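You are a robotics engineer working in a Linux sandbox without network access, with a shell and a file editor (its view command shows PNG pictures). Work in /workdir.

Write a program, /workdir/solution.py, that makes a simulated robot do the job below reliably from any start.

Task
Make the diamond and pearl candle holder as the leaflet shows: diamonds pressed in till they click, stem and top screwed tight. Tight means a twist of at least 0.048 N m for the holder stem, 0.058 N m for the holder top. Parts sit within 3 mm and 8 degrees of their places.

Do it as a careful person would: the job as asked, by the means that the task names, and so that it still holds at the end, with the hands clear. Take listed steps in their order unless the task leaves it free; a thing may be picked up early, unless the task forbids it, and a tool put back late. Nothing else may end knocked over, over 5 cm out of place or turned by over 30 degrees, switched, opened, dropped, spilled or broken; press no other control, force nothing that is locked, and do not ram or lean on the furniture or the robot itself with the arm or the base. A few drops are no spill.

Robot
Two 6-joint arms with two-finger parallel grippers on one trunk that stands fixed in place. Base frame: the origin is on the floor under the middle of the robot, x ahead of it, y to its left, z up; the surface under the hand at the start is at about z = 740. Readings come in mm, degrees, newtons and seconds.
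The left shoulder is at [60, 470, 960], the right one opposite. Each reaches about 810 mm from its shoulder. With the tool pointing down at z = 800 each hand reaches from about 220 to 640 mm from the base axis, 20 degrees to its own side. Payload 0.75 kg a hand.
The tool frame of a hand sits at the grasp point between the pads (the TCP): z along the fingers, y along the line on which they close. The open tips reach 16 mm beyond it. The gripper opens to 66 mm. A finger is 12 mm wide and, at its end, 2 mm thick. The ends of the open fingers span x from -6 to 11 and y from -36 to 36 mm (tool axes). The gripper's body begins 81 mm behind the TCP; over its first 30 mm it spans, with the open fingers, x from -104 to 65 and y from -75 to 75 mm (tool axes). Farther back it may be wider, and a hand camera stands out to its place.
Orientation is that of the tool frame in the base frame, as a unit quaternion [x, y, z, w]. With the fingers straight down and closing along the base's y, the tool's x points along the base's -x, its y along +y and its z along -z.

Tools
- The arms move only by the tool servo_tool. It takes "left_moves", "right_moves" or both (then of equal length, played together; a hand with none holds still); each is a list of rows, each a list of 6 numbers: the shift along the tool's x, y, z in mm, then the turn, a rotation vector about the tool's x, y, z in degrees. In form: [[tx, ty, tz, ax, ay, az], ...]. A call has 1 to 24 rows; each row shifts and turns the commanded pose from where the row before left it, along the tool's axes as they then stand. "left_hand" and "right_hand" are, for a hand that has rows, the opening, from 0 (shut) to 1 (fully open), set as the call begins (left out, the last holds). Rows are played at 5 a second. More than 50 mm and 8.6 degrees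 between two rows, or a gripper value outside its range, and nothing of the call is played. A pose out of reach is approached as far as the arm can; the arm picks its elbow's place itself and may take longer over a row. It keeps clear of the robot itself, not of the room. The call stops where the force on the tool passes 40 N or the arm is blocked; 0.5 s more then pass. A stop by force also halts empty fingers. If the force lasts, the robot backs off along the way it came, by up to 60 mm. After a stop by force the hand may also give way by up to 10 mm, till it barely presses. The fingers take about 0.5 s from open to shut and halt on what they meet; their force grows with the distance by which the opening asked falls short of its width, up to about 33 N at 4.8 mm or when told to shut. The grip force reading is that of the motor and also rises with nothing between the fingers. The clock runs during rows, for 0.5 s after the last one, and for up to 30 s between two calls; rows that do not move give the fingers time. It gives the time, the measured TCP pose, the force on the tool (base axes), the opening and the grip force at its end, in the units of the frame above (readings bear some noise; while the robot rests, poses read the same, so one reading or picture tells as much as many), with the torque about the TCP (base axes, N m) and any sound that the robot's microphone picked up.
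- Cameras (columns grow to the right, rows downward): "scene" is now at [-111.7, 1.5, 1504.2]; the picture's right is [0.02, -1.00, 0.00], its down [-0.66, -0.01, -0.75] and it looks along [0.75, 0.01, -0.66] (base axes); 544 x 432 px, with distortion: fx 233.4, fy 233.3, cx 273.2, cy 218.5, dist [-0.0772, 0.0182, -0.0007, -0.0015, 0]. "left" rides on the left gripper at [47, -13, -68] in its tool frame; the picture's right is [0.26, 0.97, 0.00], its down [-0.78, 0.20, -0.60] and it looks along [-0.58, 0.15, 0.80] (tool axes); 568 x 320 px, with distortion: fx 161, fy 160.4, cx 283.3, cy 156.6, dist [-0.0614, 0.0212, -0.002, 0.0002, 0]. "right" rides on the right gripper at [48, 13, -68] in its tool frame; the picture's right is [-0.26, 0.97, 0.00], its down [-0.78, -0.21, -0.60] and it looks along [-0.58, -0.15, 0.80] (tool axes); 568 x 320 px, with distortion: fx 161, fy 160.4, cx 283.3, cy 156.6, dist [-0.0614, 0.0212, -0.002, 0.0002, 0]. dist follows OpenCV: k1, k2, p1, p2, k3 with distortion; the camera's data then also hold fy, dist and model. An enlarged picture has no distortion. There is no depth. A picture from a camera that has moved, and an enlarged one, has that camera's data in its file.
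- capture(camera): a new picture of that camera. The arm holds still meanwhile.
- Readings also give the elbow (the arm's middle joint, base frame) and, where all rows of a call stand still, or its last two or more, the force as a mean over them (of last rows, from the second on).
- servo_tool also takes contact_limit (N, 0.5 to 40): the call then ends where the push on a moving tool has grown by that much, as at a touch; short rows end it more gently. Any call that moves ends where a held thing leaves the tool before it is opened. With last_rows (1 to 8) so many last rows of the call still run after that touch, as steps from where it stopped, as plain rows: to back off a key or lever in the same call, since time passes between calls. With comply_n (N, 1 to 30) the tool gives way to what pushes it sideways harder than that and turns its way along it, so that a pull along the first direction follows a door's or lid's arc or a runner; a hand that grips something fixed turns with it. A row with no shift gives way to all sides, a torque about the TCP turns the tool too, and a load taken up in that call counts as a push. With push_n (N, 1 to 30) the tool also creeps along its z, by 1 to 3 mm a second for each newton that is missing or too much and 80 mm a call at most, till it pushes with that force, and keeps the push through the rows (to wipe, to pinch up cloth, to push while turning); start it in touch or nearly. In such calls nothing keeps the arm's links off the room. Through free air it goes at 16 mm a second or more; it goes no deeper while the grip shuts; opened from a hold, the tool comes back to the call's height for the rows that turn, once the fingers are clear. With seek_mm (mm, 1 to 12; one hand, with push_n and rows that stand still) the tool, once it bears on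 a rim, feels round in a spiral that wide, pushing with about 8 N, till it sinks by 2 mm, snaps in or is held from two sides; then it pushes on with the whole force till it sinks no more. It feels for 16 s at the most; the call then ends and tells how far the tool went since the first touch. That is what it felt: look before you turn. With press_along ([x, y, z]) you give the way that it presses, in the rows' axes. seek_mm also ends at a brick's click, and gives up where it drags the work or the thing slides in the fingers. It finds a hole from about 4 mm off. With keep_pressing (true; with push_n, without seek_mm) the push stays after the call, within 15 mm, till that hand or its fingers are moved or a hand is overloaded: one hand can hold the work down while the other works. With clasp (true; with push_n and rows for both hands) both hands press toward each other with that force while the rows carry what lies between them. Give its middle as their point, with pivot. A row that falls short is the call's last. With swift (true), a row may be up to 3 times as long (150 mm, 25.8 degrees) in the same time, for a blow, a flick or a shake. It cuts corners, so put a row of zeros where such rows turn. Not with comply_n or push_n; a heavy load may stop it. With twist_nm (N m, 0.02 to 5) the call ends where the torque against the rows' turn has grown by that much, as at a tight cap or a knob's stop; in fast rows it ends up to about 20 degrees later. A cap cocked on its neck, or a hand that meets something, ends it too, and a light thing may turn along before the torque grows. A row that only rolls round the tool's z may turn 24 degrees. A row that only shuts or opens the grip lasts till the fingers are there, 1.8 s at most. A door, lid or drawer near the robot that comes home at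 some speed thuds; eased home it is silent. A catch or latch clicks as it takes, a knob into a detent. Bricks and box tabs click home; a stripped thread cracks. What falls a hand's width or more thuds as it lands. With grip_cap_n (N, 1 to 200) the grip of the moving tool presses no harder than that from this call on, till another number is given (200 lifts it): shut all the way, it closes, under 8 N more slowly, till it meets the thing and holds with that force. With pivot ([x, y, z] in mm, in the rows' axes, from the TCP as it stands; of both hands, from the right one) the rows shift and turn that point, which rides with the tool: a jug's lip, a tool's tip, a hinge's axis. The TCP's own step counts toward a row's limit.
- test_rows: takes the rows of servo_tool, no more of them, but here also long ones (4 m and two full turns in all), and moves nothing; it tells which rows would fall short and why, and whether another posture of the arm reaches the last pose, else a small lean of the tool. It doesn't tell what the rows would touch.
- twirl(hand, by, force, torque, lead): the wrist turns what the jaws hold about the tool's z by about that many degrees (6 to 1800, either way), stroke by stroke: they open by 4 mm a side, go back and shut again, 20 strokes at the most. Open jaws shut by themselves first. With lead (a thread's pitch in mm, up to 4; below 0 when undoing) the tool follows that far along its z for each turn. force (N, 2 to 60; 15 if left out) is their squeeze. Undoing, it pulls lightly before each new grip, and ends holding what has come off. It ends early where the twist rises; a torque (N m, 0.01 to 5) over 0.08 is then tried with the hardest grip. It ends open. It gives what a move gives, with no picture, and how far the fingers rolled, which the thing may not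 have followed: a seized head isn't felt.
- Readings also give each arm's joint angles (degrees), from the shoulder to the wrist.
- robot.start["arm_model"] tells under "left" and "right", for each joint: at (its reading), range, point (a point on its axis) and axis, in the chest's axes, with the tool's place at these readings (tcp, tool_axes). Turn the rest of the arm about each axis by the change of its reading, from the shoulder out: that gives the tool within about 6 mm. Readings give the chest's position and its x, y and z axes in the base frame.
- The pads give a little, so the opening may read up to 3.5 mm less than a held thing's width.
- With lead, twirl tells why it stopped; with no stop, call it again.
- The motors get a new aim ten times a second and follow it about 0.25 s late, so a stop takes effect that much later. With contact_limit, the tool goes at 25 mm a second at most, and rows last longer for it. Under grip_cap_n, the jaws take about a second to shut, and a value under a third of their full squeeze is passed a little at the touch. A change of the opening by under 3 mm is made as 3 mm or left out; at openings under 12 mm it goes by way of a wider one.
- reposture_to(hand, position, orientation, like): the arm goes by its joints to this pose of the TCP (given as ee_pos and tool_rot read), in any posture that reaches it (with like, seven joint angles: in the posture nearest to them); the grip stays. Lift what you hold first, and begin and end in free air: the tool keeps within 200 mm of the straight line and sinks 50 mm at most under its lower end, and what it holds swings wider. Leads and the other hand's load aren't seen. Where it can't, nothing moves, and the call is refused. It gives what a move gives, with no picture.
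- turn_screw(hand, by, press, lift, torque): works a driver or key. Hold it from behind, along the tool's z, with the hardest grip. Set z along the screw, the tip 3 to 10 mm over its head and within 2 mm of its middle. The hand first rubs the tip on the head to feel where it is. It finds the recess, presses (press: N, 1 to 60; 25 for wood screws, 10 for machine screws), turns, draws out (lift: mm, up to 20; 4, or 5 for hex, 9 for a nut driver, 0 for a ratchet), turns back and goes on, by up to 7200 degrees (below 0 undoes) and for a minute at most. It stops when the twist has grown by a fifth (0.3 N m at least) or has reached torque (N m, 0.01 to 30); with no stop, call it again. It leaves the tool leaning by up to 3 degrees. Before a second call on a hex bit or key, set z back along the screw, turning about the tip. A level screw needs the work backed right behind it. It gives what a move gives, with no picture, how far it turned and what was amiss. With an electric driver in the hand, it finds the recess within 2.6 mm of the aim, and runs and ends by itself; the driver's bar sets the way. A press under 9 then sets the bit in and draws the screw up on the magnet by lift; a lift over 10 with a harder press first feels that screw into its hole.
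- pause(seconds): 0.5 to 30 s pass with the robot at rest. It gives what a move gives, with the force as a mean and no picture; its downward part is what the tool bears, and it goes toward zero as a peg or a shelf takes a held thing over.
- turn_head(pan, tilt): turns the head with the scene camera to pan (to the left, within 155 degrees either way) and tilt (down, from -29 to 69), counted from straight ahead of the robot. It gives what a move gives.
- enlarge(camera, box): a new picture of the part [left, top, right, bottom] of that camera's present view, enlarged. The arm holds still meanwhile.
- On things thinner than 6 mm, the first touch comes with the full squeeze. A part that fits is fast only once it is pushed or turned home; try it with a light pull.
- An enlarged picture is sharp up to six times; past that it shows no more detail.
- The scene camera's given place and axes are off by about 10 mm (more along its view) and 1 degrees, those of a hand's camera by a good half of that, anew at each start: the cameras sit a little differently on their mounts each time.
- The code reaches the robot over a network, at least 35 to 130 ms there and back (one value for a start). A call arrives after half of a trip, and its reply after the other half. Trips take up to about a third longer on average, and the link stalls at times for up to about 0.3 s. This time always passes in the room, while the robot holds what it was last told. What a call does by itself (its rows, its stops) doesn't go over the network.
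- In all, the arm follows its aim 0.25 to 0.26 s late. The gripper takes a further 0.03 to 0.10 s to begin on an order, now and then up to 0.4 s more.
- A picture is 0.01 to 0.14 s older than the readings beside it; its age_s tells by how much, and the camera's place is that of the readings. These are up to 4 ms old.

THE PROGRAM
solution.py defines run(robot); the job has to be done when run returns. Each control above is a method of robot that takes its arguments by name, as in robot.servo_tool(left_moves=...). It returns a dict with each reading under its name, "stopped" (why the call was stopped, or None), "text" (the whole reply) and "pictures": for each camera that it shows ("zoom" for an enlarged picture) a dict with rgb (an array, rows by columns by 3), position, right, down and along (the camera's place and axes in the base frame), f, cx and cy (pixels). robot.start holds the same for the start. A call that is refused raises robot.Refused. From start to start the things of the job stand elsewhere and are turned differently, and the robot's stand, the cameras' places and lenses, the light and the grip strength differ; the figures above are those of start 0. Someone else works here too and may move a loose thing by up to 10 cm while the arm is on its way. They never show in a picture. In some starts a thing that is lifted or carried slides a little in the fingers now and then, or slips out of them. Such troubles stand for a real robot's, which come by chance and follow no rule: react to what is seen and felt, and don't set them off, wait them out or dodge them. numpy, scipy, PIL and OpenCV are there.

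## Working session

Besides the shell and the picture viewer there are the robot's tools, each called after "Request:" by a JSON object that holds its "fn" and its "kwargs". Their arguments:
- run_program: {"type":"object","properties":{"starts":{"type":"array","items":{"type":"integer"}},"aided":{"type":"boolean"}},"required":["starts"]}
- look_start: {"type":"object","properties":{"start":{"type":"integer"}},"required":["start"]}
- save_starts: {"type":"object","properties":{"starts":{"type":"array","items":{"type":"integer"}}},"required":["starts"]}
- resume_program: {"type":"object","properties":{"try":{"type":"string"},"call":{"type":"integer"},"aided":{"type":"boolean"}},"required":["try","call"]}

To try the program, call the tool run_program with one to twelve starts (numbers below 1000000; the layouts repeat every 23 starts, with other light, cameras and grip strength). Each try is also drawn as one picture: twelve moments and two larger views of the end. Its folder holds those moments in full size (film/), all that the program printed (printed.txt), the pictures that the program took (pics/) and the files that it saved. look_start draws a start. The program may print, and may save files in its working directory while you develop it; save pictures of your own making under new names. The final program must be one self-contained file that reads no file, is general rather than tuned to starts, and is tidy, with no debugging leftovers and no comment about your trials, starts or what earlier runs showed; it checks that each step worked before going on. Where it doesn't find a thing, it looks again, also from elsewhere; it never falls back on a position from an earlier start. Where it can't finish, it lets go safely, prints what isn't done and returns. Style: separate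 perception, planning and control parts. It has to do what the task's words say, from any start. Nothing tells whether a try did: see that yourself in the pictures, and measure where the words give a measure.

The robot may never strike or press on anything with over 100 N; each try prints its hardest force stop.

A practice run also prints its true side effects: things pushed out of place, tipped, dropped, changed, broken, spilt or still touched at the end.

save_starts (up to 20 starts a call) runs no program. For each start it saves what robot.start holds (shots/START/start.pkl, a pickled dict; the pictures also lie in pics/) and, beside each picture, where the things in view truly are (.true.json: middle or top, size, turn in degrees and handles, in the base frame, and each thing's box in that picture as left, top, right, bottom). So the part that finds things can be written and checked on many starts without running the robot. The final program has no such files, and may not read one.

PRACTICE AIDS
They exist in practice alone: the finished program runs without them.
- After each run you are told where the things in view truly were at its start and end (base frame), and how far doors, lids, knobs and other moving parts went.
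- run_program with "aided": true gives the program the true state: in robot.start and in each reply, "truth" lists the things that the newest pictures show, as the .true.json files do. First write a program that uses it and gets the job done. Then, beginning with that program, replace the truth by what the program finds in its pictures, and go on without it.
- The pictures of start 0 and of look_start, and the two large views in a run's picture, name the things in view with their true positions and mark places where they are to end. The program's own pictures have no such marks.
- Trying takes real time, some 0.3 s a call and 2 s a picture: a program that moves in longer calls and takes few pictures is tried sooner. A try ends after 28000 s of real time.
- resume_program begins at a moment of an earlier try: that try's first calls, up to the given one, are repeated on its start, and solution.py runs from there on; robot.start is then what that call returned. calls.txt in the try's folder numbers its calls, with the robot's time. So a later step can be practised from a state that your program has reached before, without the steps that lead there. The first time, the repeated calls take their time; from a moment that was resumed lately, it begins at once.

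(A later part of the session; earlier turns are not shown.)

```bash
cd /workdir && cat src/70_handling.py
```

```text
# ======================================================================================
# Control: taking, putting down and mounting
# ======================================================================================


class Worker:
    """Handles the parts, and checks after each move that it did what it was meant to."""

    def __init__(self, rig):
        self.rig, self.link, self.scene = rig, rig.link, rig.scene
        self.probing = 0.0  # the direction in which to try next when a part bears on a rim

    def inspect(self, part):
        """Measures a roughly placed part from close by; tells whether it is there."""
        sure, support = SURE if part.kind is DIAMOND else 1.2 * SURE, 0.0
        for _ in range(2):
            views = self.rig.look_at(part.outline(20), self.scene.solids([part], 0))
            fit = measure_part(views, part, self.scene)
            trace_fit("inspect " + part.kind.name, fit, part, views)
            if fit.support > max(support, SURE / 2):
                support, part.T = fit.support, fit.T
                part.kind = recognise(views, part)
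            if not SURE / 2 < support < sure + 0.12:
                break
        return support > sure

    def inspect_holder(self, arm, slope, avoid=()):
        """Measures the holder from close by, at that angle from the vertical; returns the direction of view."""
        outline = np.vstack([part.outline() for part in self.scene.holder()])
        direction = self.rig.face(self.rig.use(arm), outline, slope, 80, avoid)
        self.measure_holder(arm, 180 if self.scene.displaced else 15)
        return direction

    def measure_holder(self, arm, turn=3.0):
        """Looks where the holder stands now, stepping aside if need be; it may have turned by so much."""
        scene, start, shifts, fits = self.scene, arm.pose, [], []
        while len(fits) < 2 and not any(fit.support > 1.05 * SURE for fit in fits):
            if (shift := plan_sighting(arm, start, scene, shifts)) is None:
                break
            shifts.append(shift)
            if shift.any():
                check(arm.move(shifted(start, shift), 14), "looking at the holder")
            view = arm.zoom(np.vstack([part.outline(9) for part in scene.holder()]))
            held = [arm.held.moved(view.hand)] if arm.held else []
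            fits.append(measure_holder(view, scene.foot.T, scene.fittings(), held, 15, turn))
            trace_fit("  holder" + (f" aside {shift}" if shift.any() else ""), fits[-1], scene.foot, [view])
            if shift.any():
                check(arm.move(start, 14), "looking at the holder")
        fit = max(fits, key=lambda fit: fit.support)
        if fit.support < 0.85 * SURE:
            raise Trouble("the holder is no longer where it was")
        scene.foot.T, scene.displaced = fit.T, False

    def examine(self, arm, T):
        """Looks how the part lies between the fingers, on the way to the tool pose T."""
        self.rig.go(self.rig.use(arm), plan_showing(arm, T, self.scene))
        held = arm.held
        view = arm.zoom(transform(arm.pose, held.outline(8)))
        fit = measure_held(view, held)
        trace_fit("  held", fit, held, [view], view.hand)
        if not arm.holds() or fit.support < 0.7 * SURE:
            raise Trouble(f"the {held.kind.name} is not seen between the fingers")
        arm.held = upright_in_hand(Part(held.kind, fit.T))

    def reach(self, arm, T, doing, back=Z, tolerance=3.5):
        """Comes straight onto a pose; goes back if something is in the way."""
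        start = arm.pose
        reply = arm.aim(T, FINGERTIPS, 2.0, unit(back), 3)
        miss = arm.miss(T, FINGERTIPS)
        trace("  reach", doing, miss, reply["stopped"])
        if reply["stopped"] or np.linalg.norm(miss) > tolerance:
            arm.move(start)
            raise Trouble(f"{doing}: {reply['stopped'] or 'something is in the way'}")

    def shut(self, arm, squeeze, least, most):
        """Closes the fingers and tells whether they hold something of about the expected width."""
        arm.set_gap(0, 5 if squeeze > 40 else 8, grip_cap_n=squeeze)
        trace("  shut", arm.gap)
        return least - 3.5 < arm.gap < most + 3.5

    def grip(self, arm, grasp, T):
        """Comes onto the tool pose T and shuts the fingers there."""
        kind = grasp.held.kind
        self.scene.misses.append(T)
        self.reach(arm, T, f"reaching for the {kind.name}", grasp.back)
        if not self.shut(arm, kind.squeeze, kind.width, max(kind.width, grasp.gap - 6)):
            arm.set_gap(grasp.gap, 3)
            arm.move(shifted(arm.pose, grasp.back))
            raise Trouble(f"the fingers missed the {kind.name}")
        self.scene.misses.pop()

    def let_go(self, arm, kind, rise):
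        arm.set_gap(release_gap(kind, arm.gap), 3)
        arm.held = None
        arm.rise(rise)

    def approach(self, arm, grasp):
        self.rig.go(self.rig.use(arm), posture(arm.kinematics, shifted(grasp.tool, grasp.back), BARELY), grasp.gap)

    def pick(self, arm, part, grasp):
        """Takes a part after a last look at it, and lifts it."""
        self.approach(arm, grasp)
        view = arm.zoom(part.outline(7))
        fit = confirm_part(view, part)
        trace_fit("  confirm", fit, part, [view])
        if fit.support < 0.7 * SURE:
            raise Trouble(f"the {part.kind.name} is no longer where it was")
        shift = fit.T[:3, 3] - part.position
        part.T = shifted(part.T, shift)
        self.grip(arm, grasp, shifted(grasp.tool, shift))
        arm.held = settled(upright_in_hand(part.moved(inverse(arm.pose))))
        self.scene.loose = [other for other in self.scene.loose if other is not part]
        lift = grasp.back
        if math.dist(part.position[:2], self.scene.foot.position[:2]) < 15:
            lift = Z * (max(other.outline()[:, 2].max() for other in self.scene.holder()) - part.lowest() + HOVER)
        check(arm.move(shifted(arm.pose, lift), 6.0), f"lifting the {part.kind.name}")

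    def tow(self):
        """Slides the foot, which is too heavy for the fingers to lift, to where both hands reach it."""
        foot, arms = self.scene.foot, self.rig.arms_for(self.scene.foot.position)
        self.inspect_holder(arms[0], 20)
        for arm in arms:
            places = plan_slide(arm, self.scene)
            cost, grasp = plan_tow(arm, places, self.scene)
            trace("tow", arm.side, cost, places[::6])
            if grasp is not None:
                break
        else:
            raise Trouble("there is no way to take hold of the foot")
        planned = foot.T
        self.approach(arm, grasp)
        self.measure_holder(arm)
        self.grip(arm, grasp, foot.T @ inverse(planned) @ grasp.tool)
        start = arm.pose
        reply = arm.follow(arm.solve(sliding_poses(arm, start, foot.position, places)))
        trace("  towed", reply["stopped"], arm.gap, reply[arm.side + "_force"])
        foot.T = flattened(arm.pose @ inverse(start) @ foot.T)
        arm.ease()
        self.let_go(arm, grasp.held.kind, 35)
        check(reply, "sliding the foot")
        self.measure_holder(arm, 27)

    def set_down(self, arm):
        """Leaves the held part on the table, as near to upright as the hand can put it, and returns it."""
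        kind, spots, solids = arm.held.kind, free_spots(arm, self.scene), self.scene.solids()
        T = plan_rest(arm, arm.held, spots, solids)[1]
        T = plan_release(arm, spots, solids) if T is None else T
        if T is None:
            raise Trouble(f"there is no way to put the {kind.name} down")
        self.rig.go(self.rig.use(arm), posture(arm.kinematics, shifted(T, Z * 35), BARELY))
        self.reach(arm, T, f"putting the {kind.name} down", tolerance=14.0)
        part = arm.held.moved(arm.pose)
        self.let_go(arm, kind, 35)
        self.scene.loose.append(part)
        return part

    def insert(self, arm, seat, T):
        """Lowers the held part onto its seat and lets it go there."""
        kind, travel = seat.kind, seat.entry - seat.proud
        self.rig.go(self.rig.use(arm), posture(arm.kinematics, shifted(T, Z * (travel + HOVER)), BARELY))
        self.measure_holder(arm)
        T = upright_over(T, arm.held, self.scene.place(seat) + Z * seat.proud)
        clicks = self.link.clicks
        if kind in THREADS:  # it sinks in so little that the rim's height has to be felt first
            rim = self.enter(arm, shifted(T, 6.5 * unit(T[:3, 1] * [1, 1, 0])), travel)
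            T = shifted(T, -Z * np.clip(rim, -3, 2))
            arm.rise(9)
        for aside in (0, 1.4, 1.6, 1.8, 2.0, 2.2, 2.4):
            self.probing += 137.5
            goal = shifted(T, heading(self.probing) * aside)
            if self.enter(arm, goal, travel) > min(0.55 * travel, 3.5):
                break
            arm.rise(9)
        else:
            arm.rise(HOVER)
            raise Trouble(f"the {kind.name} does not go into its place")
        if kind is DIAMOND:
            self.click(arm, arm.held.position, clicks)
        elif kind in THREADS:
            arm.press(5, arm.held.position, 3)
        else:
            arm.move(goal, 5.0)
        trace_truth("  down", arm, goal)
        arm.ease()
        self.scene.occupy(seat)
        self.let_go(arm, kind, travel + HOVER)

    def enter(self, arm, T, travel):
        """Takes the held part the first millimetres of its way to T; tells how far it got past the rim."""
        held = arm.held
        end = held.position - held.axis * held.kind.height(0)
        check(arm.aim(shifted(T, Z * (travel + 2.5)), end, 0.8), f"bringing the {held.kind.name} to its place")
        trace_truth("  over", arm, shifted(T, Z * (travel + 2.5)), end)
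        reply = arm.move(shifted(T, Z * (travel - min(travel + 1, 6.5))), 4.6)
        trace_truth("  in", arm, shifted(T, Z * travel), end)
        if held.kind is DIAMOND and 1.0 < travel - arm.miss(T, end)[2] < 4.5:
            reply = arm.press(8, held.position, 3)
            trace_truth("  funnel", arm, shifted(T, Z * travel), end)
        return -math.inf if reply["stopped"] else travel - arm.miss(T, end)[2]

    def click(self, arm, point, clicks):
        """Leans on a diamond with a point of the tool, harder and harder, until more than so many have clicked."""
        start = arm.pose
        for more, rows in ((15, 5), (6, 3), (6, 3), (6, 3)):
            if self.link.clicks > clicks or arm.miss(start, point)[2] < -5:
                break
            reply = arm.press(more, point, rows, 3)
            trace("  press", more, reply[arm.side + "_force"], arm.miss(start, point), self.link.clicks)
            if reply["stopped"]:
                break

    def press_home(self, arm, seat):
        """Presses on a diamond that stands in its socket with the fingers' ends."""
        _, T = plan_press(arm, self.scene.place(seat) + Z * CROWN, self.scene.solids())
        if T is None:
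            raise Trouble("a diamond is out of reach")
        self.rig.go(arm, posture(arm.kinematics, shifted(T, Z * 22), BARELY), STRADDLE)
        self.measure_holder(arm)
        T[:3, 3] = self.scene.place(seat) + Z * CROWN - T[:3, :3] @ FINGERTIPS
        clicks = self.link.clicks
        self.reach(arm, T, "reaching for a diamond")
        self.click(arm, FINGERTIPS, clicks)
        arm.rise(25)

    def height_on_holder(self, arm, seat, most):
        """Looks, if need be from several sides, for a part up to so far above its seat; its height or None."""
        directions = []
        for slope in (50, 35, 55):
            directions.append(self.inspect_holder(arm, slope, directions))
            parts = self.scene.holder()
            expected = parts.pop(1 + list(self.scene.mounted).index(seat))
            view = arm.zoom(expected.outline(8))
            fit = confirm_part(view, expected, parts, (0.6, 0.6, 3.0))
            trace_fit("  sits", fit, expected, [view])
            height = fit.T[2, 3] - self.scene.place(seat)[2]
            if fit.support > 1.1 * SURE and fit.count > 60 and -2.5 < height < most:
                return height
        return None

    def screw(self, arm, seat):
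        """Turns a part that stands on its thread, stroke by stroke, until it has run home, and tightens it."""
        kind, thread, scene, stops = seat.kind, THREADS[seat.kind], self.scene, 0
        clear = Z * (kind.height(180) - thread.running[2] + TIP + 12)

        def running_pose():
            return wound_back(arm, scene.place(seat) + Z * max(scene.mounted[seat], 0), thread.running)

        self.rig.go(arm, posture(arm.kinematics, shifted(running_pose(), clear), BARELY), thread.gap)
        try:
            for _ in range(9):
                proud = scene.mounted[seat]
                if stops > 1 or stops and proud < 0.5 or kind is STEM and proud < -0.3:
                    if self.tighten(arm, seat):
                        return
                    stops, scene.mounted[seat] = 0, max(proud, 0.5)
                else:
                    self.measure_holder(arm)
                    self.grip_thread(arm, kind, running_pose(), kind.width)
                    stopped = self.twist(arm, seat, thread.running, STROKE, 7.5, SEATED) == math.inf
                    stops = stops + 1 if stopped else 0
                arm.set_gap(thread.gap, 3)
                check(arm.rise(running_pose()[2, 3] + 14 - arm.pose[2, 3]), f"leaving the {kind.name}")
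                self.rig.swing(arm, posture(arm.kinematics, shifted(running_pose(), Z * 14), BARELY))
            raise Trouble(f"the {kind.name} does not get tight")
        finally:
            arm.set_gap(thread.gap, 3)
            arm.rise(max(shifted(running_pose(), clear)[2, 3] - arm.pose[2, 3], 10))

    def tighten(self, arm, seat):
        """Turns on a part that has run home until the wrist feels a firm twist; tells whether it is tight."""
        kind, thread, scene = seat.kind, THREADS[seat.kind], self.scene
        if kind is STEM:
            check(arm.move(shifted(between_diamonds(arm, scene, seat), Z * 24)), "reaching for the stem's collar")
        self.measure_holder(arm)
        T = between_diamonds(arm, scene, seat) if kind is STEM else wound_back(arm, scene.place(seat), thread.running)
        self.grip_thread(arm, kind, T, thread.width)
        if self.twist(arm, seat, thread.tightening, 90, 2.5, thread.snug) < TIGHT:
            return False
        felt = 0.0
        for _ in range(5):
            felt = max(felt, self.twist(arm, seat, thread.tightening, 7, 2.5, 2 * FIRM))
            if felt >= FIRM:
                break
        return felt >= TIGHT

    def grip_thread(self, arm, kind, T, width):
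        self.reach(arm, T, f"reaching for the {kind.name}", tolerance=4.0)
        if not self.shut(arm, THREADS[kind].squeeze, width, width):
            raise Trouble(f"the fingers missed the {kind.name}")

    def twist(self, arm, seat, grip, angle, step, limit):
        """One stroke with a gripped part. Returns the twist felt at its end, infinite if the limit has ended it."""
        arm.press(THREADS[seat.kind].push, grip, 2, 1)
        reply, stroke = arm.turn_about(grip, angle, step, twist_nm=limit)
        self.scene.mounted[seat] -= PITCH * stroke / 360
        trace_turn(f"  stroke {stroke:.0f} {self.scene.mounted[seat]:.2f}", arm, reply)
        arm.ease()
        self.scene.foot.T[:2, 3] = transform(arm.pose, grip)[:2]
        return math.inf if "torque" in (reply["stopped"] or "") else reply[arm.side + "_wrist_torque"][2]
```

```bash
cd /workdir && cat src/90_job.py
```

```text
# ======================================================================================
# The job
# ======================================================================================

ATTEMPTS = 14
FAILURES = (Trouble, ArithmeticError, LookupError, ValueError, cv2.error)


class Job:
    """Works through the leaflet's steps, and starts a step afresh when something goes wrong in it."""

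    def __init__(self, robot):
        self.rig, self.failures = Rig(robot), (*FAILURES, robot.Refused)
        self.worker, self.scene, self.link = Worker(self.rig), self.rig.scene, self.rig.link
        self.fast = set()  # the seats whose parts are checked and fast; diamonds are counted by their clicks instead
        self.unheard = 0  # diamonds that were pressed again and again without a click
        self.attempts = self.wants = 0  # in this step: how often it was begun, and a part was sought in vain
        self.missing = False  # a part has gone missing that may have fallen into its seat

    def run(self):
        fewest = len(SEATS)
        while self.to_do() and self.attempts < ATTEMPTS:
            trace_step(self)
            self.attempts += 1
            try:
                self.mount(self.to_do()[0])
            except self.failures as trouble:
                print("Trying again:", trouble)
                trace_trouble(trouble)
                self.clear_hands(keep=self.attempts % 2 == 1)
            if len(self.to_do()) < fewest:
                fewest, self.attempts, self.wants = len(self.to_do()), 0, 0
        self.clear_hands()
        undone = ["a diamond's click"] * self.unheard + [kind.name for kind in self.to_do()]
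        print("Not done: " + ", ".join(undone) if undone else "The candle holder is made.")

    def to_do(self):
        """The kinds of the parts that are not yet fast, in the leaflet's order."""
        diamonds = min(self.link.clicks + self.unheard, len(self.scene.taken_seats(DIAMOND)))
        return [seat.kind for seat in SEATS[diamonds:] if seat not in self.fast]

    def unsure(self, kind):
        """The taken seats of some kind whose parts are not known to be fast, the latest first."""
        seats = [seat for seat in reversed(self.scene.taken_seats(kind)) if seat not in self.fast]
        return [] if kind is DIAMOND and self.link.clicks + self.unheard >= len(seats) else seats

    def clear_hands(self, keep=False):
        """Gets both hands out of the way, and empty unless they may keep a part that is needed next."""
        needed = [kind for kind in self.to_do()[:1] if keep and not self.unsure(kind)]
        for arm in self.rig.arms:
            self.link.known.clear()
            try:
                if arm.held:
                    self.link.call("pause", seconds=1.5)
                if arm.held and not arm.holds():
                    arm.held, self.missing = None, math.dist(arm.pose[:2, 3], self.scene.foot.position[:2]) < 60
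                elif arm.held and arm.held.kind not in needed:
                    self.worker.set_down(arm)
                self.rig.park(arm)
            except self.failures as trouble:
                print("While clearing the hands:", trouble)
                trace_trouble(trouble)

    def mount(self, kind):
        """One step of the leaflet."""
        self.find_holder()
        missing, self.missing = self.missing, False
        if missing and kind is not DIAMOND and not self.unsure(kind):
            self.scene.occupy(self.scene.free_seats(kind)[0])
        if not self.unsure(kind):
            self.put_in(kind)
        for seat in self.unsure(kind):
            if self.unsure(kind):
                self.fasten(self.rig.use(self.arm_for(seat)), seat)
        if self.unsure(kind):
            if self.attempts < ATTEMPTS / 2:
                raise Trouble("a diamond has not clicked")
            self.unheard += 1

    def find_holder(self):
        """Looks over the table, and brings the holder to where it can be worked on."""
        if not self.scene.stands:
            self.rig.calibrate()
        self.rig.survey()
        if not workable(self.scene.foot.position, self.rig.arms[0].kinematics.shoulder):
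            self.clear_hands()
            self.worker.tow()
        elif self.scene.displaced:
            self.worker.inspect_holder(min(self.rig.arms, key=Arm.holds), 20)

    def fasten(self, arm, seat):
        """Checks a part that has been put in, and presses or screws it home."""
        self.check_place(arm, seat)
        if seat.kind is DIAMOND:
            self.worker.press_home(arm, seat)
            return
        if seat.kind in THREADS:
            self.worker.screw(arm, seat)
            self.scene.mounted[seat] = 0.0
            if self.worker.height_on_holder(arm, seat, 2.0) is None:
                self.scene.occupy(seat)
                raise Trouble(f"the {seat.kind.name} is not fully screwed down")
        self.fast.add(seat)

    def check_place(self, arm, seat):
        """Makes sure that a part is on its seat."""
        mounted, loose_fit = self.scene.mounted, seat.kind in THREADS or seat.kind is DIAMOND
        height = self.worker.height_on_holder(arm, seat, 2.8 + seat.proud * loose_fit)
        if height is None:
            del mounted[seat]
            raise Trouble(f"the {seat.kind.name} is not in its place")
        if seat.kind in THREADS and abs(height - mounted[seat]) > 2.0:
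            mounted[seat] = float(np.clip(height, 0, seat.proud))

    def arm_for(self, seat):
        """Of the arms that reach a seat well, the one that is nearer to it now."""
        place = self.scene.place(seat)
        return min(self.rig.arms, key=lambda arm: np.linalg.norm(arm.pose[:3, 3] - place)
                   + 30 * max(np.linalg.norm((place - arm.kinematics.shoulder)[:2]) - 570, 0))

    def take(self, part, planners=(plan_grasp, plan_any_grasp)):
        """Picks up a part with the arm that does so best, and returns that arm; None if neither can."""
        for plan in planners:
            for arm in self.rig.arms_for(part.position):
                cost, grasp = plan(arm, part, self.scene)
                trace("grasp", plan.__name__, arm.side, round(cost, 1), grasp and np.r_[angle_between(grasp.tool[:3, 2], -Z), angle_between(grasp.held.axis, -Z), grasp.held.position, grasp.gap].round())
                if grasp is not None:
                    self.worker.pick(arm, part, grasp)
                    return arm
        return None

    def fetch(self, kind):
        """Picks up a loose part of some kind, wherever one can be had, and returns the arm that holds it."""
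        scene, rig = self.scene, self.rig
        surveyed = sorted((part for part in scene.loose if part.kind is kind), key=lambda part: part.position[0])
        sources = [surveyed, rig.search.candidates(kind, 2)]
        sources.insert(0 if self.attempts > 1 else 2, rig.search_holder(kind))
        for source in sources + [rig.sweep(kind)] * (self.wants % 4 == 2):
            awkward = []
            for part in source:
                if not self.worker.inspect(part):
                    scene.loose = [other for other in scene.loose if other is not part]
                    scene.dismissed.append(part)
                elif part.kind is kind:
                    if arm := self.take(part, (plan_grasp,)):
                        return arm
                    awkward.append(part)
            for part in awkward:
                if arm := self.take(part):
                    return arm
        scene.dismissed, scene.misses, self.wants = [], [], self.wants + 1
        self.missing = self.wants % 4 == 2
        raise Trouble(f"no {kind.name} is to be had")

    def way_in(self, arm):
        """The seat and tool pose for the part in a hand; None if it has to be taken differently first."""
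        seats = self.scene.free_seats(arm.held.kind)[:None if arm.held.kind is DIAMOND else 1]
        return plan_mount(arm, arm.held, seats, self.scene)[1] if mountable(arm.held) else None

    def put_in(self, kind):
        """Brings a part to its seat, turning it upright on the table first if need be."""
        arm = next(filter(Arm.holds, self.rig.arms), None) or self.fetch(kind)
        for _ in range(5):
            way = self.way_in(arm)
            self.worker.examine(arm, arm.pose if way is None else way[1])
            if way := self.way_in(arm):
                self.worker.insert(arm, *way)
                return
            part = self.worker.set_down(arm)
            arm = self.worker.inspect(part) and self.take(part)
            if not arm:
                break
        raise Trouble(f"the {kind.name} could not be turned upright")


def run(robot):
    Job(robot).run()
```

```bash
cd /workdir && cat src/00_head.py src/22_parts.py src/50_arm.py
```

```text
"""Assembles the diamond and pearl candle holder."""

import math
from dataclasses import dataclass, field, replace
from functools import cached_property, lru_cache
from itertools import islice, product

import cv2
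import numpy as np
from scipy.spatial.transform import Rotation

TABLE = 740.0
CHEST = 960.0
SIDES = ("left", "right")


# ======================================================================================
# The things of the job
# ======================================================================================


@dataclass(eq=False)
class Stand:
    name: str
    half: tuple

    @cached_property
    def shape(self):
        x, y, z = self.half
        return Shape([box((-x, x), (-y, y), (0, 2 * z))], contrast=1, spacing=4.0)

    def solid(self, T):
        return Solid(shifted(T, Z * self.half[2]), self.half)


DIAMOND_STAND = Stand("diamond stand", (84.65, 79.65, 7.5))
PEARL_STAND = Stand("pearl stand", (99.6, 99.6, 6.0))
STANDS = (DIAMOND_STAND, PEARL_STAND)
STAND_HOLES = box((-55, -5, 5, 55), (-52, 0, 52), (15,))  # of the diamond stand, whichever way round it is


@dataclass(eq=False)
class Kind:
    """A kind of part: a body of revolution whose z axis points up in the finished holder."""

    name: str
    shape: Shape
    bulk: list
    rests: tuple  # tilts of its axis in which it stays on a table
    leans: tuple  # other tilts in which it may be found
    width: float  # the opening that the fingers read when they hold it
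    grips: tuple  # where to hold it, best first: a height on its axis and a depth along the tool's z
    slant: float  # how far the hand may lean to mount it
    squeeze: float = 200.0
    hue: str = ""
    two_ended: bool = False
    ball: bool = False

    @cached_property
    def spheres(self):
        return np.vstack([solid.spheres() for solid in self.bulk])

    @cached_property
    def radius(self):
        return float((np.linalg.norm(self.spheres[:, :3], axis=1) + self.spheres[:, 3]).max())

    def height(self, tilt):
        """Of its origin over the plane on which it lies with that tilt."""
        return float((self.spheres[:, 3] - self.spheres[:, :3] @ heading(0, tilt)).max())

    def orientations(self, step):
        """Ways in which it may lie, so close together that its far end moves by about `step` between them."""
        if self is FOOT:
            return [rotation(Z * spin) for spin in np.arange(0, 60, math.degrees(step / RING))]
        return [turn_onto(Z, heading(azimuth, tilt)) for tilt in self.rests + self.leans
                for azimuth in np.linspace(0, 360, 1 + int(2 * np.pi * self.radius * heading(0, tilt)[0] / step), False)]


RING = 31.0
SOCKETS = circle(RING, 0, 6)[:, :2]
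DIAMOND_PROFILE = np.array([(5.5, 9.85), (9.7, 7.3), (11, 4.5), (11, -2.85), (7.95, -6.5), (3.75, -11)])
CROWN = 10.5  # a little over the top of a diamond that has yet to be pressed in
PEARL_PROFILE = [(12 * math.cos(a), 12 * math.sin(a)) for a in np.linspace(-1.03, 1.03, 11)]

FOOT = Kind(
    "holder foot",
    Shape([lathe([(47.2, 0), (50.35, 4), (47.1, 8)], 48)],
          [Rim(r, 17.5, 1, tuple(c)) for c in SOCKETS for r in (8.75, 6.45)] + [Rim(8.8, 17.5, 1), Rim(5.7, 17.5, 1)],
          spacing=1.5),
    [rod(50, 0, 8)] + [rod(8.8, 7, 17.5, centre=c) for c in [(0, 0), *SOCKETS]],
    rests=(0,), leans=(), width=16.6, grips=(), slant=0)
DIAMOND = Kind(
    "diamond",
    Shape([lathe(DIAMOND_PROFILE, 10), lathe([(3.5, -11), (3.5, -16.4), (2.9, -17)], 16)],
          [Rim(2.9, -17, -1), Rim(5.3, 9.85, 1)], spacing=0.7, quiet=2.5),
    [rod(10.6, -9.4, 9.9, 8.5), rod(3.5, -17, -8)],
    rests=(63, 90, 180), leans=(0, 30, 115, 140), width=20.0, grips=((0.8, 8), (0.8, 10), (0.8, 11.5)), slant=34,
    ball=True)
SET_DIAMOND = replace(DIAMOND, shape=Shape([lathe(DIAMOND_PROFILE[:-1] * [0.98, 1], 24)]))  # whatever its spin
STEM = Kind(
    "holder stem",
    Shape([lathe([(9.05, -37), (9.05, -27.1)], 24), lathe([(3.9, -27.1), (3.9, 43.5), (2.9, 44.5)], 16)],
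          [Rim(9.05, -27.1, 1), Rim(2.9, 44.5, 1)], spacing=1.0),
    [rod(3.9, -44.5, 44.5), rod(9, -37, -27)],
    rests=(94,), leans=(0, 80, 105), width=6.7, grips=((24, 8), (24, 12), (10, 12.5)), slant=66)
WHITE_PEARL = Kind(
    "white pearl",
    Shape([lathe(PEARL_PROFILE)], [Rim(5.8, 10.3 * face, face, inset=0.5) for face in (1, -1)], spacing=0.8),
    [rod(11.7, -10.3, 10.3, 9)],
    rests=(0, 67, 90), leans=(22, 45), width=21.8, grips=((0, 8), (0, 10), (0, 11.5)), slant=32, hue="cream",
    two_ended=True, ball=True)
PINK_PEARL = replace(WHITE_PEARL, name="pink pearl", hue="pink")
PEARLS = (WHITE_PEARL, PINK_PEARL)
TOP = Kind(
    "holder top",
    Shape([lathe([(23, -3.7), (23, 23.5)], 40)],
          [Rim(23, 23.5, 1), Rim(20.6, 23.5, 1), Rim(21, -4.5, 1), Rim(26.4, -6, 1), Rim(8.2, -10.7, 1),
           Rim(4.25, -10.7, 1)]),
    [rod(8.3, -24, -7), rod(26.4, -7, -3.7), rod(23, -4, 24)],
    rests=(0, 45, 97, 180), leans=(20, 65), width=45.1, grips=((14, 6), (14, 10), (10, 10)), slant=30, squeeze=15)
BAND = Kind(
    "pearl band",
    Shape([lathe([(25.8, -6.5), (28.3, -4.5), (28.3, 4.5), (25.8, 6.5)], 40)],
          [Rim(23.7, 6.5, 1), Rim(23.7, -6.5, 1), Rim(23.7, 6.5, -1), Rim(23.7, -6.5, -1)]),
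    [rod(28.3, -6.7, 6.7, bore=23.7)],
    rests=(0,), leans=(10, 20, 30, 90), width=55.9, grips=((0, 9), (0, 10.5), (0, 12)), slant=22, squeeze=12,
    hue="cream", two_ended=True)
CANDLE = Kind(
    "candle",
    Shape([lathe([(17.2, -19.75), (18, -19), (18, 19), (17.2, 19.75)], 40), lathe([(1.5, 21), (4, 26), (0.6, 35)], 12)],
          [Rim(17.2, 19.75, 1), Rim(17.2, -19.75, -1)], spacing=1.0),
    [rod(18, -19.75, 19.75), rod(4, 19, 35)],
    rests=(0, 90), leans=(20, 45, 70, 110), width=34.8, grips=((16, 12), (8, 10), (0, 10)), slant=22, squeeze=12,
    hue="purple")


@dataclass(eq=False)
class Part:
    kind: Kind
    T: np.ndarray

    @property
    def position(self):
        return self.T[:3, 3]

    @property
    def axis(self):
        return self.T[:3, 2]

    def moved(self, T):
        return Part(self.kind, T @ self.T)

    def solids(self, padding=0.0):
        return [solid.moved(self.T, padding) for solid in self.kind.bulk]

    def spheres(self):
        return np.c_[transform(self.T, self.kind.spheres[:, :3]), self.kind.spheres[:, 3]]

    def lowest(self):
        spheres = self.spheres()
        return float((spheres[:, 2] - spheres[:, 3]).min())

    def outline(self, margin=0.0):
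        """Points whose convex hull holds the part."""
        spheres = self.spheres()
        return np.vstack([spheres[:, :3] + way * (spheres[:, 3:] + margin) for way in (X, Y, Z, -X, -Y, -Z)])


@dataclass(eq=False)
class Seat(Part):
    """A part's place in the foot's frame."""

    mouth: float  # height at which the part's lower end first meets the holder
    proud: float  # how far above its place the part is let go

    @property
    def entry(self):
        """How far above its place the part first meets the holder."""
        return self.mouth + self.kind.height(0) - self.T[2, 3]


DIAMOND_SEATS = [Seat(DIAMOND, pose(position=(*centre, 26.5)), 17.5, 1.3) for centre in SOCKETS]
STEM_SEAT, *PEARL_SEATS, TOP_SEAT, BAND_SEAT, CANDLE_SEAT = (
    Seat(kind, pose(position=Z * height), mouth, proud) for kind, height, mouth, proud in (
        (STEM, 54.2, 17.5, 3.8),
        (WHITE_PEARL, 38.0, 99.0, 1.5),
        (PINK_PEARL, 59.0, 99.0, 1.5),
        (WHITE_PEARL, 80.0, 99.0, 1.5),
        (TOP, 114.0, 99.0, 3.7),
        (BAND, 117.0, 138.0, 1.5),
        (CANDLE, 129.75, 138.0, 1.2),
    ))
SEATS = [*DIAMOND_SEATS, STEM_SEAT, *PEARL_SEATS, TOP_SEAT, BAND_SEAT, CANDLE_SEAT]  # in the leaflet's order


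@dataclass
class Thread:
    """How a part is screwed on."""

    running: np.ndarray  # where its origin lies in the tool's frame while it is run home
    tightening: np.ndarray  # and while it is tightened, for which the stem is held by its collar
    width: float  # the opening that the fingers read in that second grip
    gap: float  # the opening between strokes
    squeeze: float
    push: float  # keeps the foot from turning along
    snug: float  # the twist, in N m, at which its tightening goes over to small steps


THREADS = {
    STEM: Thread(np.array([PAD_MIDDLE, 0, 21]), np.array([4.0, 0, -17.5]), 16.6, 24, 200, 12, 0.07),
    TOP: Thread(np.array([0.0, 0, 21]), np.array([0.0, 0, 21]), 45.1, 60, 20, 10, 0.09),
}
PITCH = 1.25
# Twists at the wrist, in N m: of a part that has run home, the least that counts as tight, and the one aimed at.
# The last two allow for the wrist's own friction on top of what the task asks.
SEATED, TIGHT, FIRM = 0.05, 0.11, 0.15


@dataclass
class Scene:
    """What is known to be on the table."""

    stands: dict
    walls: list
    foot: Part = None
    displaced: bool = False  # the foot has been found in a new place, and it is not yet known which way round
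    mounted: dict = field(default_factory=dict)  # for each seat that is taken, how far its part has yet to go down
    loose: list = field(default_factory=list)
    pegs: list = field(default_factory=list)
    dismissed: list = field(default_factory=list)  # parts that a closer look did not bear out
    misses: list = field(default_factory=list)  # tool poses of grasps that have failed

    def fittings(self):
        """The mounted parts, in the foot's frame."""
        return [Part(seat.kind, shifted(seat.T, Z * max(proud, 0))) for seat, proud in self.mounted.items()]

    def holder(self):
        return [self.foot] + [part.moved(self.foot.T) for part in self.fittings()] if self.foot else []

    def solids(self, without=(), padding=3.0):
        parts = [part for part in self.loose if part not in without]
        holder = [] if self.foot in without else self.holder()
        return (self.walls + self.pegs + [stand.solid(T) for stand, T in self.stands.items()]
                + [solid for part in parts for solid in part.solids(padding)]
                + [solid for part in holder for solid in part.solids()])

    def level(self, point):
        """Height of the table or stand under a point."""
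        tops = [TABLE + 2 * stand.half[2] for stand, T in self.stands.items()
                if np.all(np.abs(transform(inverse(T), point)[:2]) < stand.half[:2])]
        return max(tops, default=TABLE)

    def room(self, points, without=()):
        """How far some points are from the nearest thing."""
        return np.min([solid.distance(points) for solid in self.solids(without)], axis=0)

    def ruled_out(self, part):
        return (any(other.kind is part.kind and math.dist(other.position, part.position) < 12 for other in self.dismissed)
                or sum(math.dist(T[:3, 3], part.position) < 30 for T in self.misses) > 2)

    def misses_like(self, T):
        steps = [difference(T, other) for other in self.misses]
        return sum(np.linalg.norm(step[:3]) < 25 and np.linalg.norm(step[3:]) < 15 for step in steps)

    def place(self, seat):
        return transform(self.foot.T, seat.position)

    def occupy(self, seat):
        self.mounted[seat] = seat.proud if seat.kind in THREADS else 0.0

    def taken_seats(self, kind):
        return [seat for seat in self.mounted if seat.kind is kind]

    def free_seats(self, kind):
        return [seat for seat in SEATS if seat.kind is kind and seat not in self.mounted]


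# ======================================================================================
# Control: the arms and cameras
# ======================================================================================

STILL = [0.0] * 6


class Link:
    """Makes the robot move, and keeps what its replies have told."""

    def __init__(self, robot):
        self.robot, self.reply = robot, robot.start
        self.clicks = 0  # how many diamonds were heard to snap in, less those that were heard to pop out again
        self.known = set()  # the sides whose commanded pose is known; any stop changes that of both

    def call(self, control, **arguments):
        self.reply = getattr(self.robot, control)(**arguments)
        heard = str(self.reply.get("heard", ""))
        self.clicks = max(self.clicks + heard.count("snap") - heard.count("pop"), 0)
        if self.reply["stopped"]:
            self.known.clear()
        return self.reply


class Arm:
    """One arm, commanded in true poses: it makes up for its joints' offsets, sag and friction."""

    # How far a joint trails its command, in degrees: with its weight (per N m) and against its travel.
    SAG = np.array([0.0, 0.136, 0.11, 0.6, 0.6, 0.0])
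    DRAG = np.array([0.15, 0.17, 0.33, 0.16, 0.18, 0.2])
    DRAG_PER_LOAD = np.array([0.0, 0.077, 0.0, 0.0, 0.0, 0.0])
    GIVE = np.array([0.4, 0.2, 0.17, 0.9, 0.9, 0.0])  # degrees for each N m of a push
    SLACK = np.array([0.06, 0.06, 0.1, 0.15, 0.15, 0.4])  # errors that are not worth a move

    def __init__(self, link, side, calibration):
        self.link, self.side, self.calibration = link, side, calibration
        self.sign = 1 if side == "left" else -1
        self.kinematics = calibration.kinematics[side]
        self.lens = link.robot.start["pictures"][side]
        self.held = self.command = self.order = None

    @property
    def read_joints(self):
        return np.array(self.link.reply[self.side + "_joint angles"])[Kinematics.JOINTS]

    @property
    def gap(self):
        return self.link.reply[self.side + "_finger_gap"]

    @property
    def pose(self):
        return self.calibration.true_pose(self.side, read_pose(self.link.reply, self.side), self.read_joints)

    @property
    def joints(self):
        rough = self.read_joints + self.calibration.joint_errors(self.side, self.read_joints)
        fine = self.kinematics.solve(self.pose, rough)
        return fine if fine is not None and np.abs(fine - rough).max() < 0.5 else rough

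    def lead(self, q, way):
        """How far the command has to lie beyond q for the joints to come to rest there, travelling that way."""
        loads = self.kinematics.loads(q)
        return way * (self.DRAG + self.DRAG_PER_LOAD * np.abs(loads)) - self.SAG * loads

    def rows_for(self, order):
        """Rows that command some true joint angles."""
        self.order = order
        return self.rows_to(self.kinematics.forward(order - self.calibration.joint_errors(self.side, order)))

    def rows_to(self, target):
        """Rows that take the commanded pose to `target`, rounded as the robot rounds them."""
        step = difference(target, self.command)
        rows = []
        for left in range(math.ceil(max(np.linalg.norm(step[3:]) / 48, np.linalg.norm(step[:3]) / 8.2, 1)), 0, -1):
            move = inverse(self.command) @ blend(self.command, target, 1 / left)
            row = np.round(np.r_[move[:3, 3], rotation_vector(move[:3, :3])], 1)
            self.command = self.command @ pose(rotation(row[3:]), row[:3])
            rows.append(row.tolist())
        return rows

    def play(self, rows, gap=None, **options):
        """Plays rows, in as many calls as it takes, until one is stopped."""
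        if gap is not None:
            options[self.side + "_hand"] = float(np.clip(gap / OPENING, 0, 1))
        for i in range(0, len(rows), 24):
            if self.link.call("servo_tool", **{self.side + "_moves": rows[i:i + 24]}, **options)["stopped"]:
                break
        return self.link.reply

    def follow(self, path, gap=None, **options):
        """Goes through joint angles, one row each, and comes to rest."""
        self.synchronise()
        start = self.joints
        path = np.array([start] + list(path))
        moving = np.abs(path - start).max(0) > self.SLACK
        before, rows, way = self.order, [], np.sign(path[-1] - start)
        for last, q in zip(path, path[1:]):
            way = np.where(np.abs(q - last) > 0.08, np.sign(q - last), way)
            rows += self.rows_for(np.where(moving, q + self.lead(q, way), before))
        return self.play(rows + [STILL], gap, **options)

    def solve(self, poses):
        """Joint angles for some poses in a row, as far as they are in reach."""
        path = [self.joints]
        for T in poses:
            if (q := self.kinematics.solve(T, path[-1])) is None:
                break
            path.append(q)
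        return path[1:]

    def move(self, target, step=7.0):
        """Goes straight to a pose, by up to `step` mm a row."""
        start = self.pose
        way = difference(target, start)
        count = math.ceil(max(np.linalg.norm(way[3:]) / step, np.linalg.norm(way[:3]) / min(step, 6), 1))
        return self.follow(self.solve(blend(start, target, k / count) for k in range(1, count + 1)))

    def rise(self, height):
        return self.move(shifted(self.pose, Z * height))

    def miss(self, target, point):
        """How far a point that rides with the tool is from where it would be at some pose."""
        return transform(self.pose, point) - transform(target, point)

    def aim(self, target, point, tolerance, back=Z, tries=4):
        """Comes onto a pose from `back`, and again while a point of the tool lands too far to one side."""
        for attempt in range(tries):
            if attempt or np.linalg.norm(self.miss(target, point)) > 13:
                reply = self.move(shifted(target, back * 8))
                if reply["stopped"]:
                    break
            reply = self.move(target, 4.6)
            if reply["stopped"] or np.linalg.norm(np.cross(self.miss(target, point), back)) < tolerance:
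                break
        return reply

    def turn_about(self, point, angle, step, **options):
        """Rolls the tool about a line along its z axis, keeping up its push. Returns the reply and the turn made."""
        start, q, rows = self.pose @ pose(position=point), self.joints, []
        ahead = self.order - q
        for part in np.linspace(0, angle, math.ceil(abs(angle) / step) + 1)[1:]:
            q = self.kinematics.solve(start @ pose(rotation(Z * part)) @ pose(position=-point), q)
            rows += self.rows_for(q + ahead)
        before = self.read_joints[5]
        return self.play(rows, **options), abs(self.read_joints[5] - before)

    def press(self, force, point=(0, 0, 0), rows=6, rest=2, **options):
        """Leans straight down with a point of the tool, harder by about that many newtons."""
        self.synchronise()
        before = self.order
        extra = self.GIVE * self.kinematics.torques(self.joints, -Z * force, transform(self.pose, point))
        ramp = [row for k in range(1, rows + 1) for row in self.rows_for(before + extra * k / rows)]
        return self.play(ramp + [STILL] * rest, **options)

    def ease(self):
        """Stops leaning on anything."""
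        if self.side in self.link.known:
            self.play(self.rows_for(self.joints + self.lead(self.joints, np.zeros(6))))
        self.synchronise()

    def synchronise(self):
        """Commands the pose at which the arm stands, if it is not known what has been commanded."""
        if self.side not in self.link.known:
            q = self.joints
            self.order = q + self.lead(q, np.zeros(6))
            self.command = self.kinematics.forward(self.order - self.calibration.joint_errors(self.side, q))
            self.link.known.add(self.side)
            self.link.call("reposture_to", hand=self.side, position=self.command[:3, 3].tolist(),
                           orientation=Rotation.from_matrix(self.command[:3, :3]).as_quat().tolist())

    def set_gap(self, gap, rows=4, **options):
        return self.play([STILL] * rows, gap, **options)

    def holds(self):
        return self.held is not None and self.gap > 3.0

    def spheres(self, gap):
        """Spheres that stand for the hand at some opening, and for what it holds."""
        hand = hand_spheres(self.side, round(gap))
        return hand if self.held is None else np.vstack([hand, self.held.spheres()])

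    def view(self, picture):
        tool = np.array(self.link.reply[self.side + "_ee_pos"])
        return self.calibration.place(View(picture, self.side, tool, self.read_joints, self.gap))

    def outlook(self, T):
        """The whole view, without its picture, that the camera has at some tool pose."""
        whole = View(self.lens, self.side, gap=self.gap)
        whole.T, whole.hand = T @ self.calibration.mount(self.side), T
        return whole

    def zoom(self, points):
        """An enlarged picture that holds some points."""
        reply = self.link.robot.enlarge(camera=self.side, box=zoom_box(self.outlook(self.pose), points))
        return self.view(reply["pictures"]["zoom"])


def zoom_box(view, points):
    """The box of a whole picture, of the same proportions, to enlarge so as to see some points."""
    pixels = view.project(points)
    low, high, size = pixels.min(0), pixels.max(0), np.array([view.width, view.height], float)
    extent = size * np.clip(((high - low) / size).max(), 1 / 6.5, 0.6)
    corner = np.clip((low + high - extent) / 2, 0, size - extent)
    return [int(round(c)) for c in (*corner, *(corner + extent))]
```

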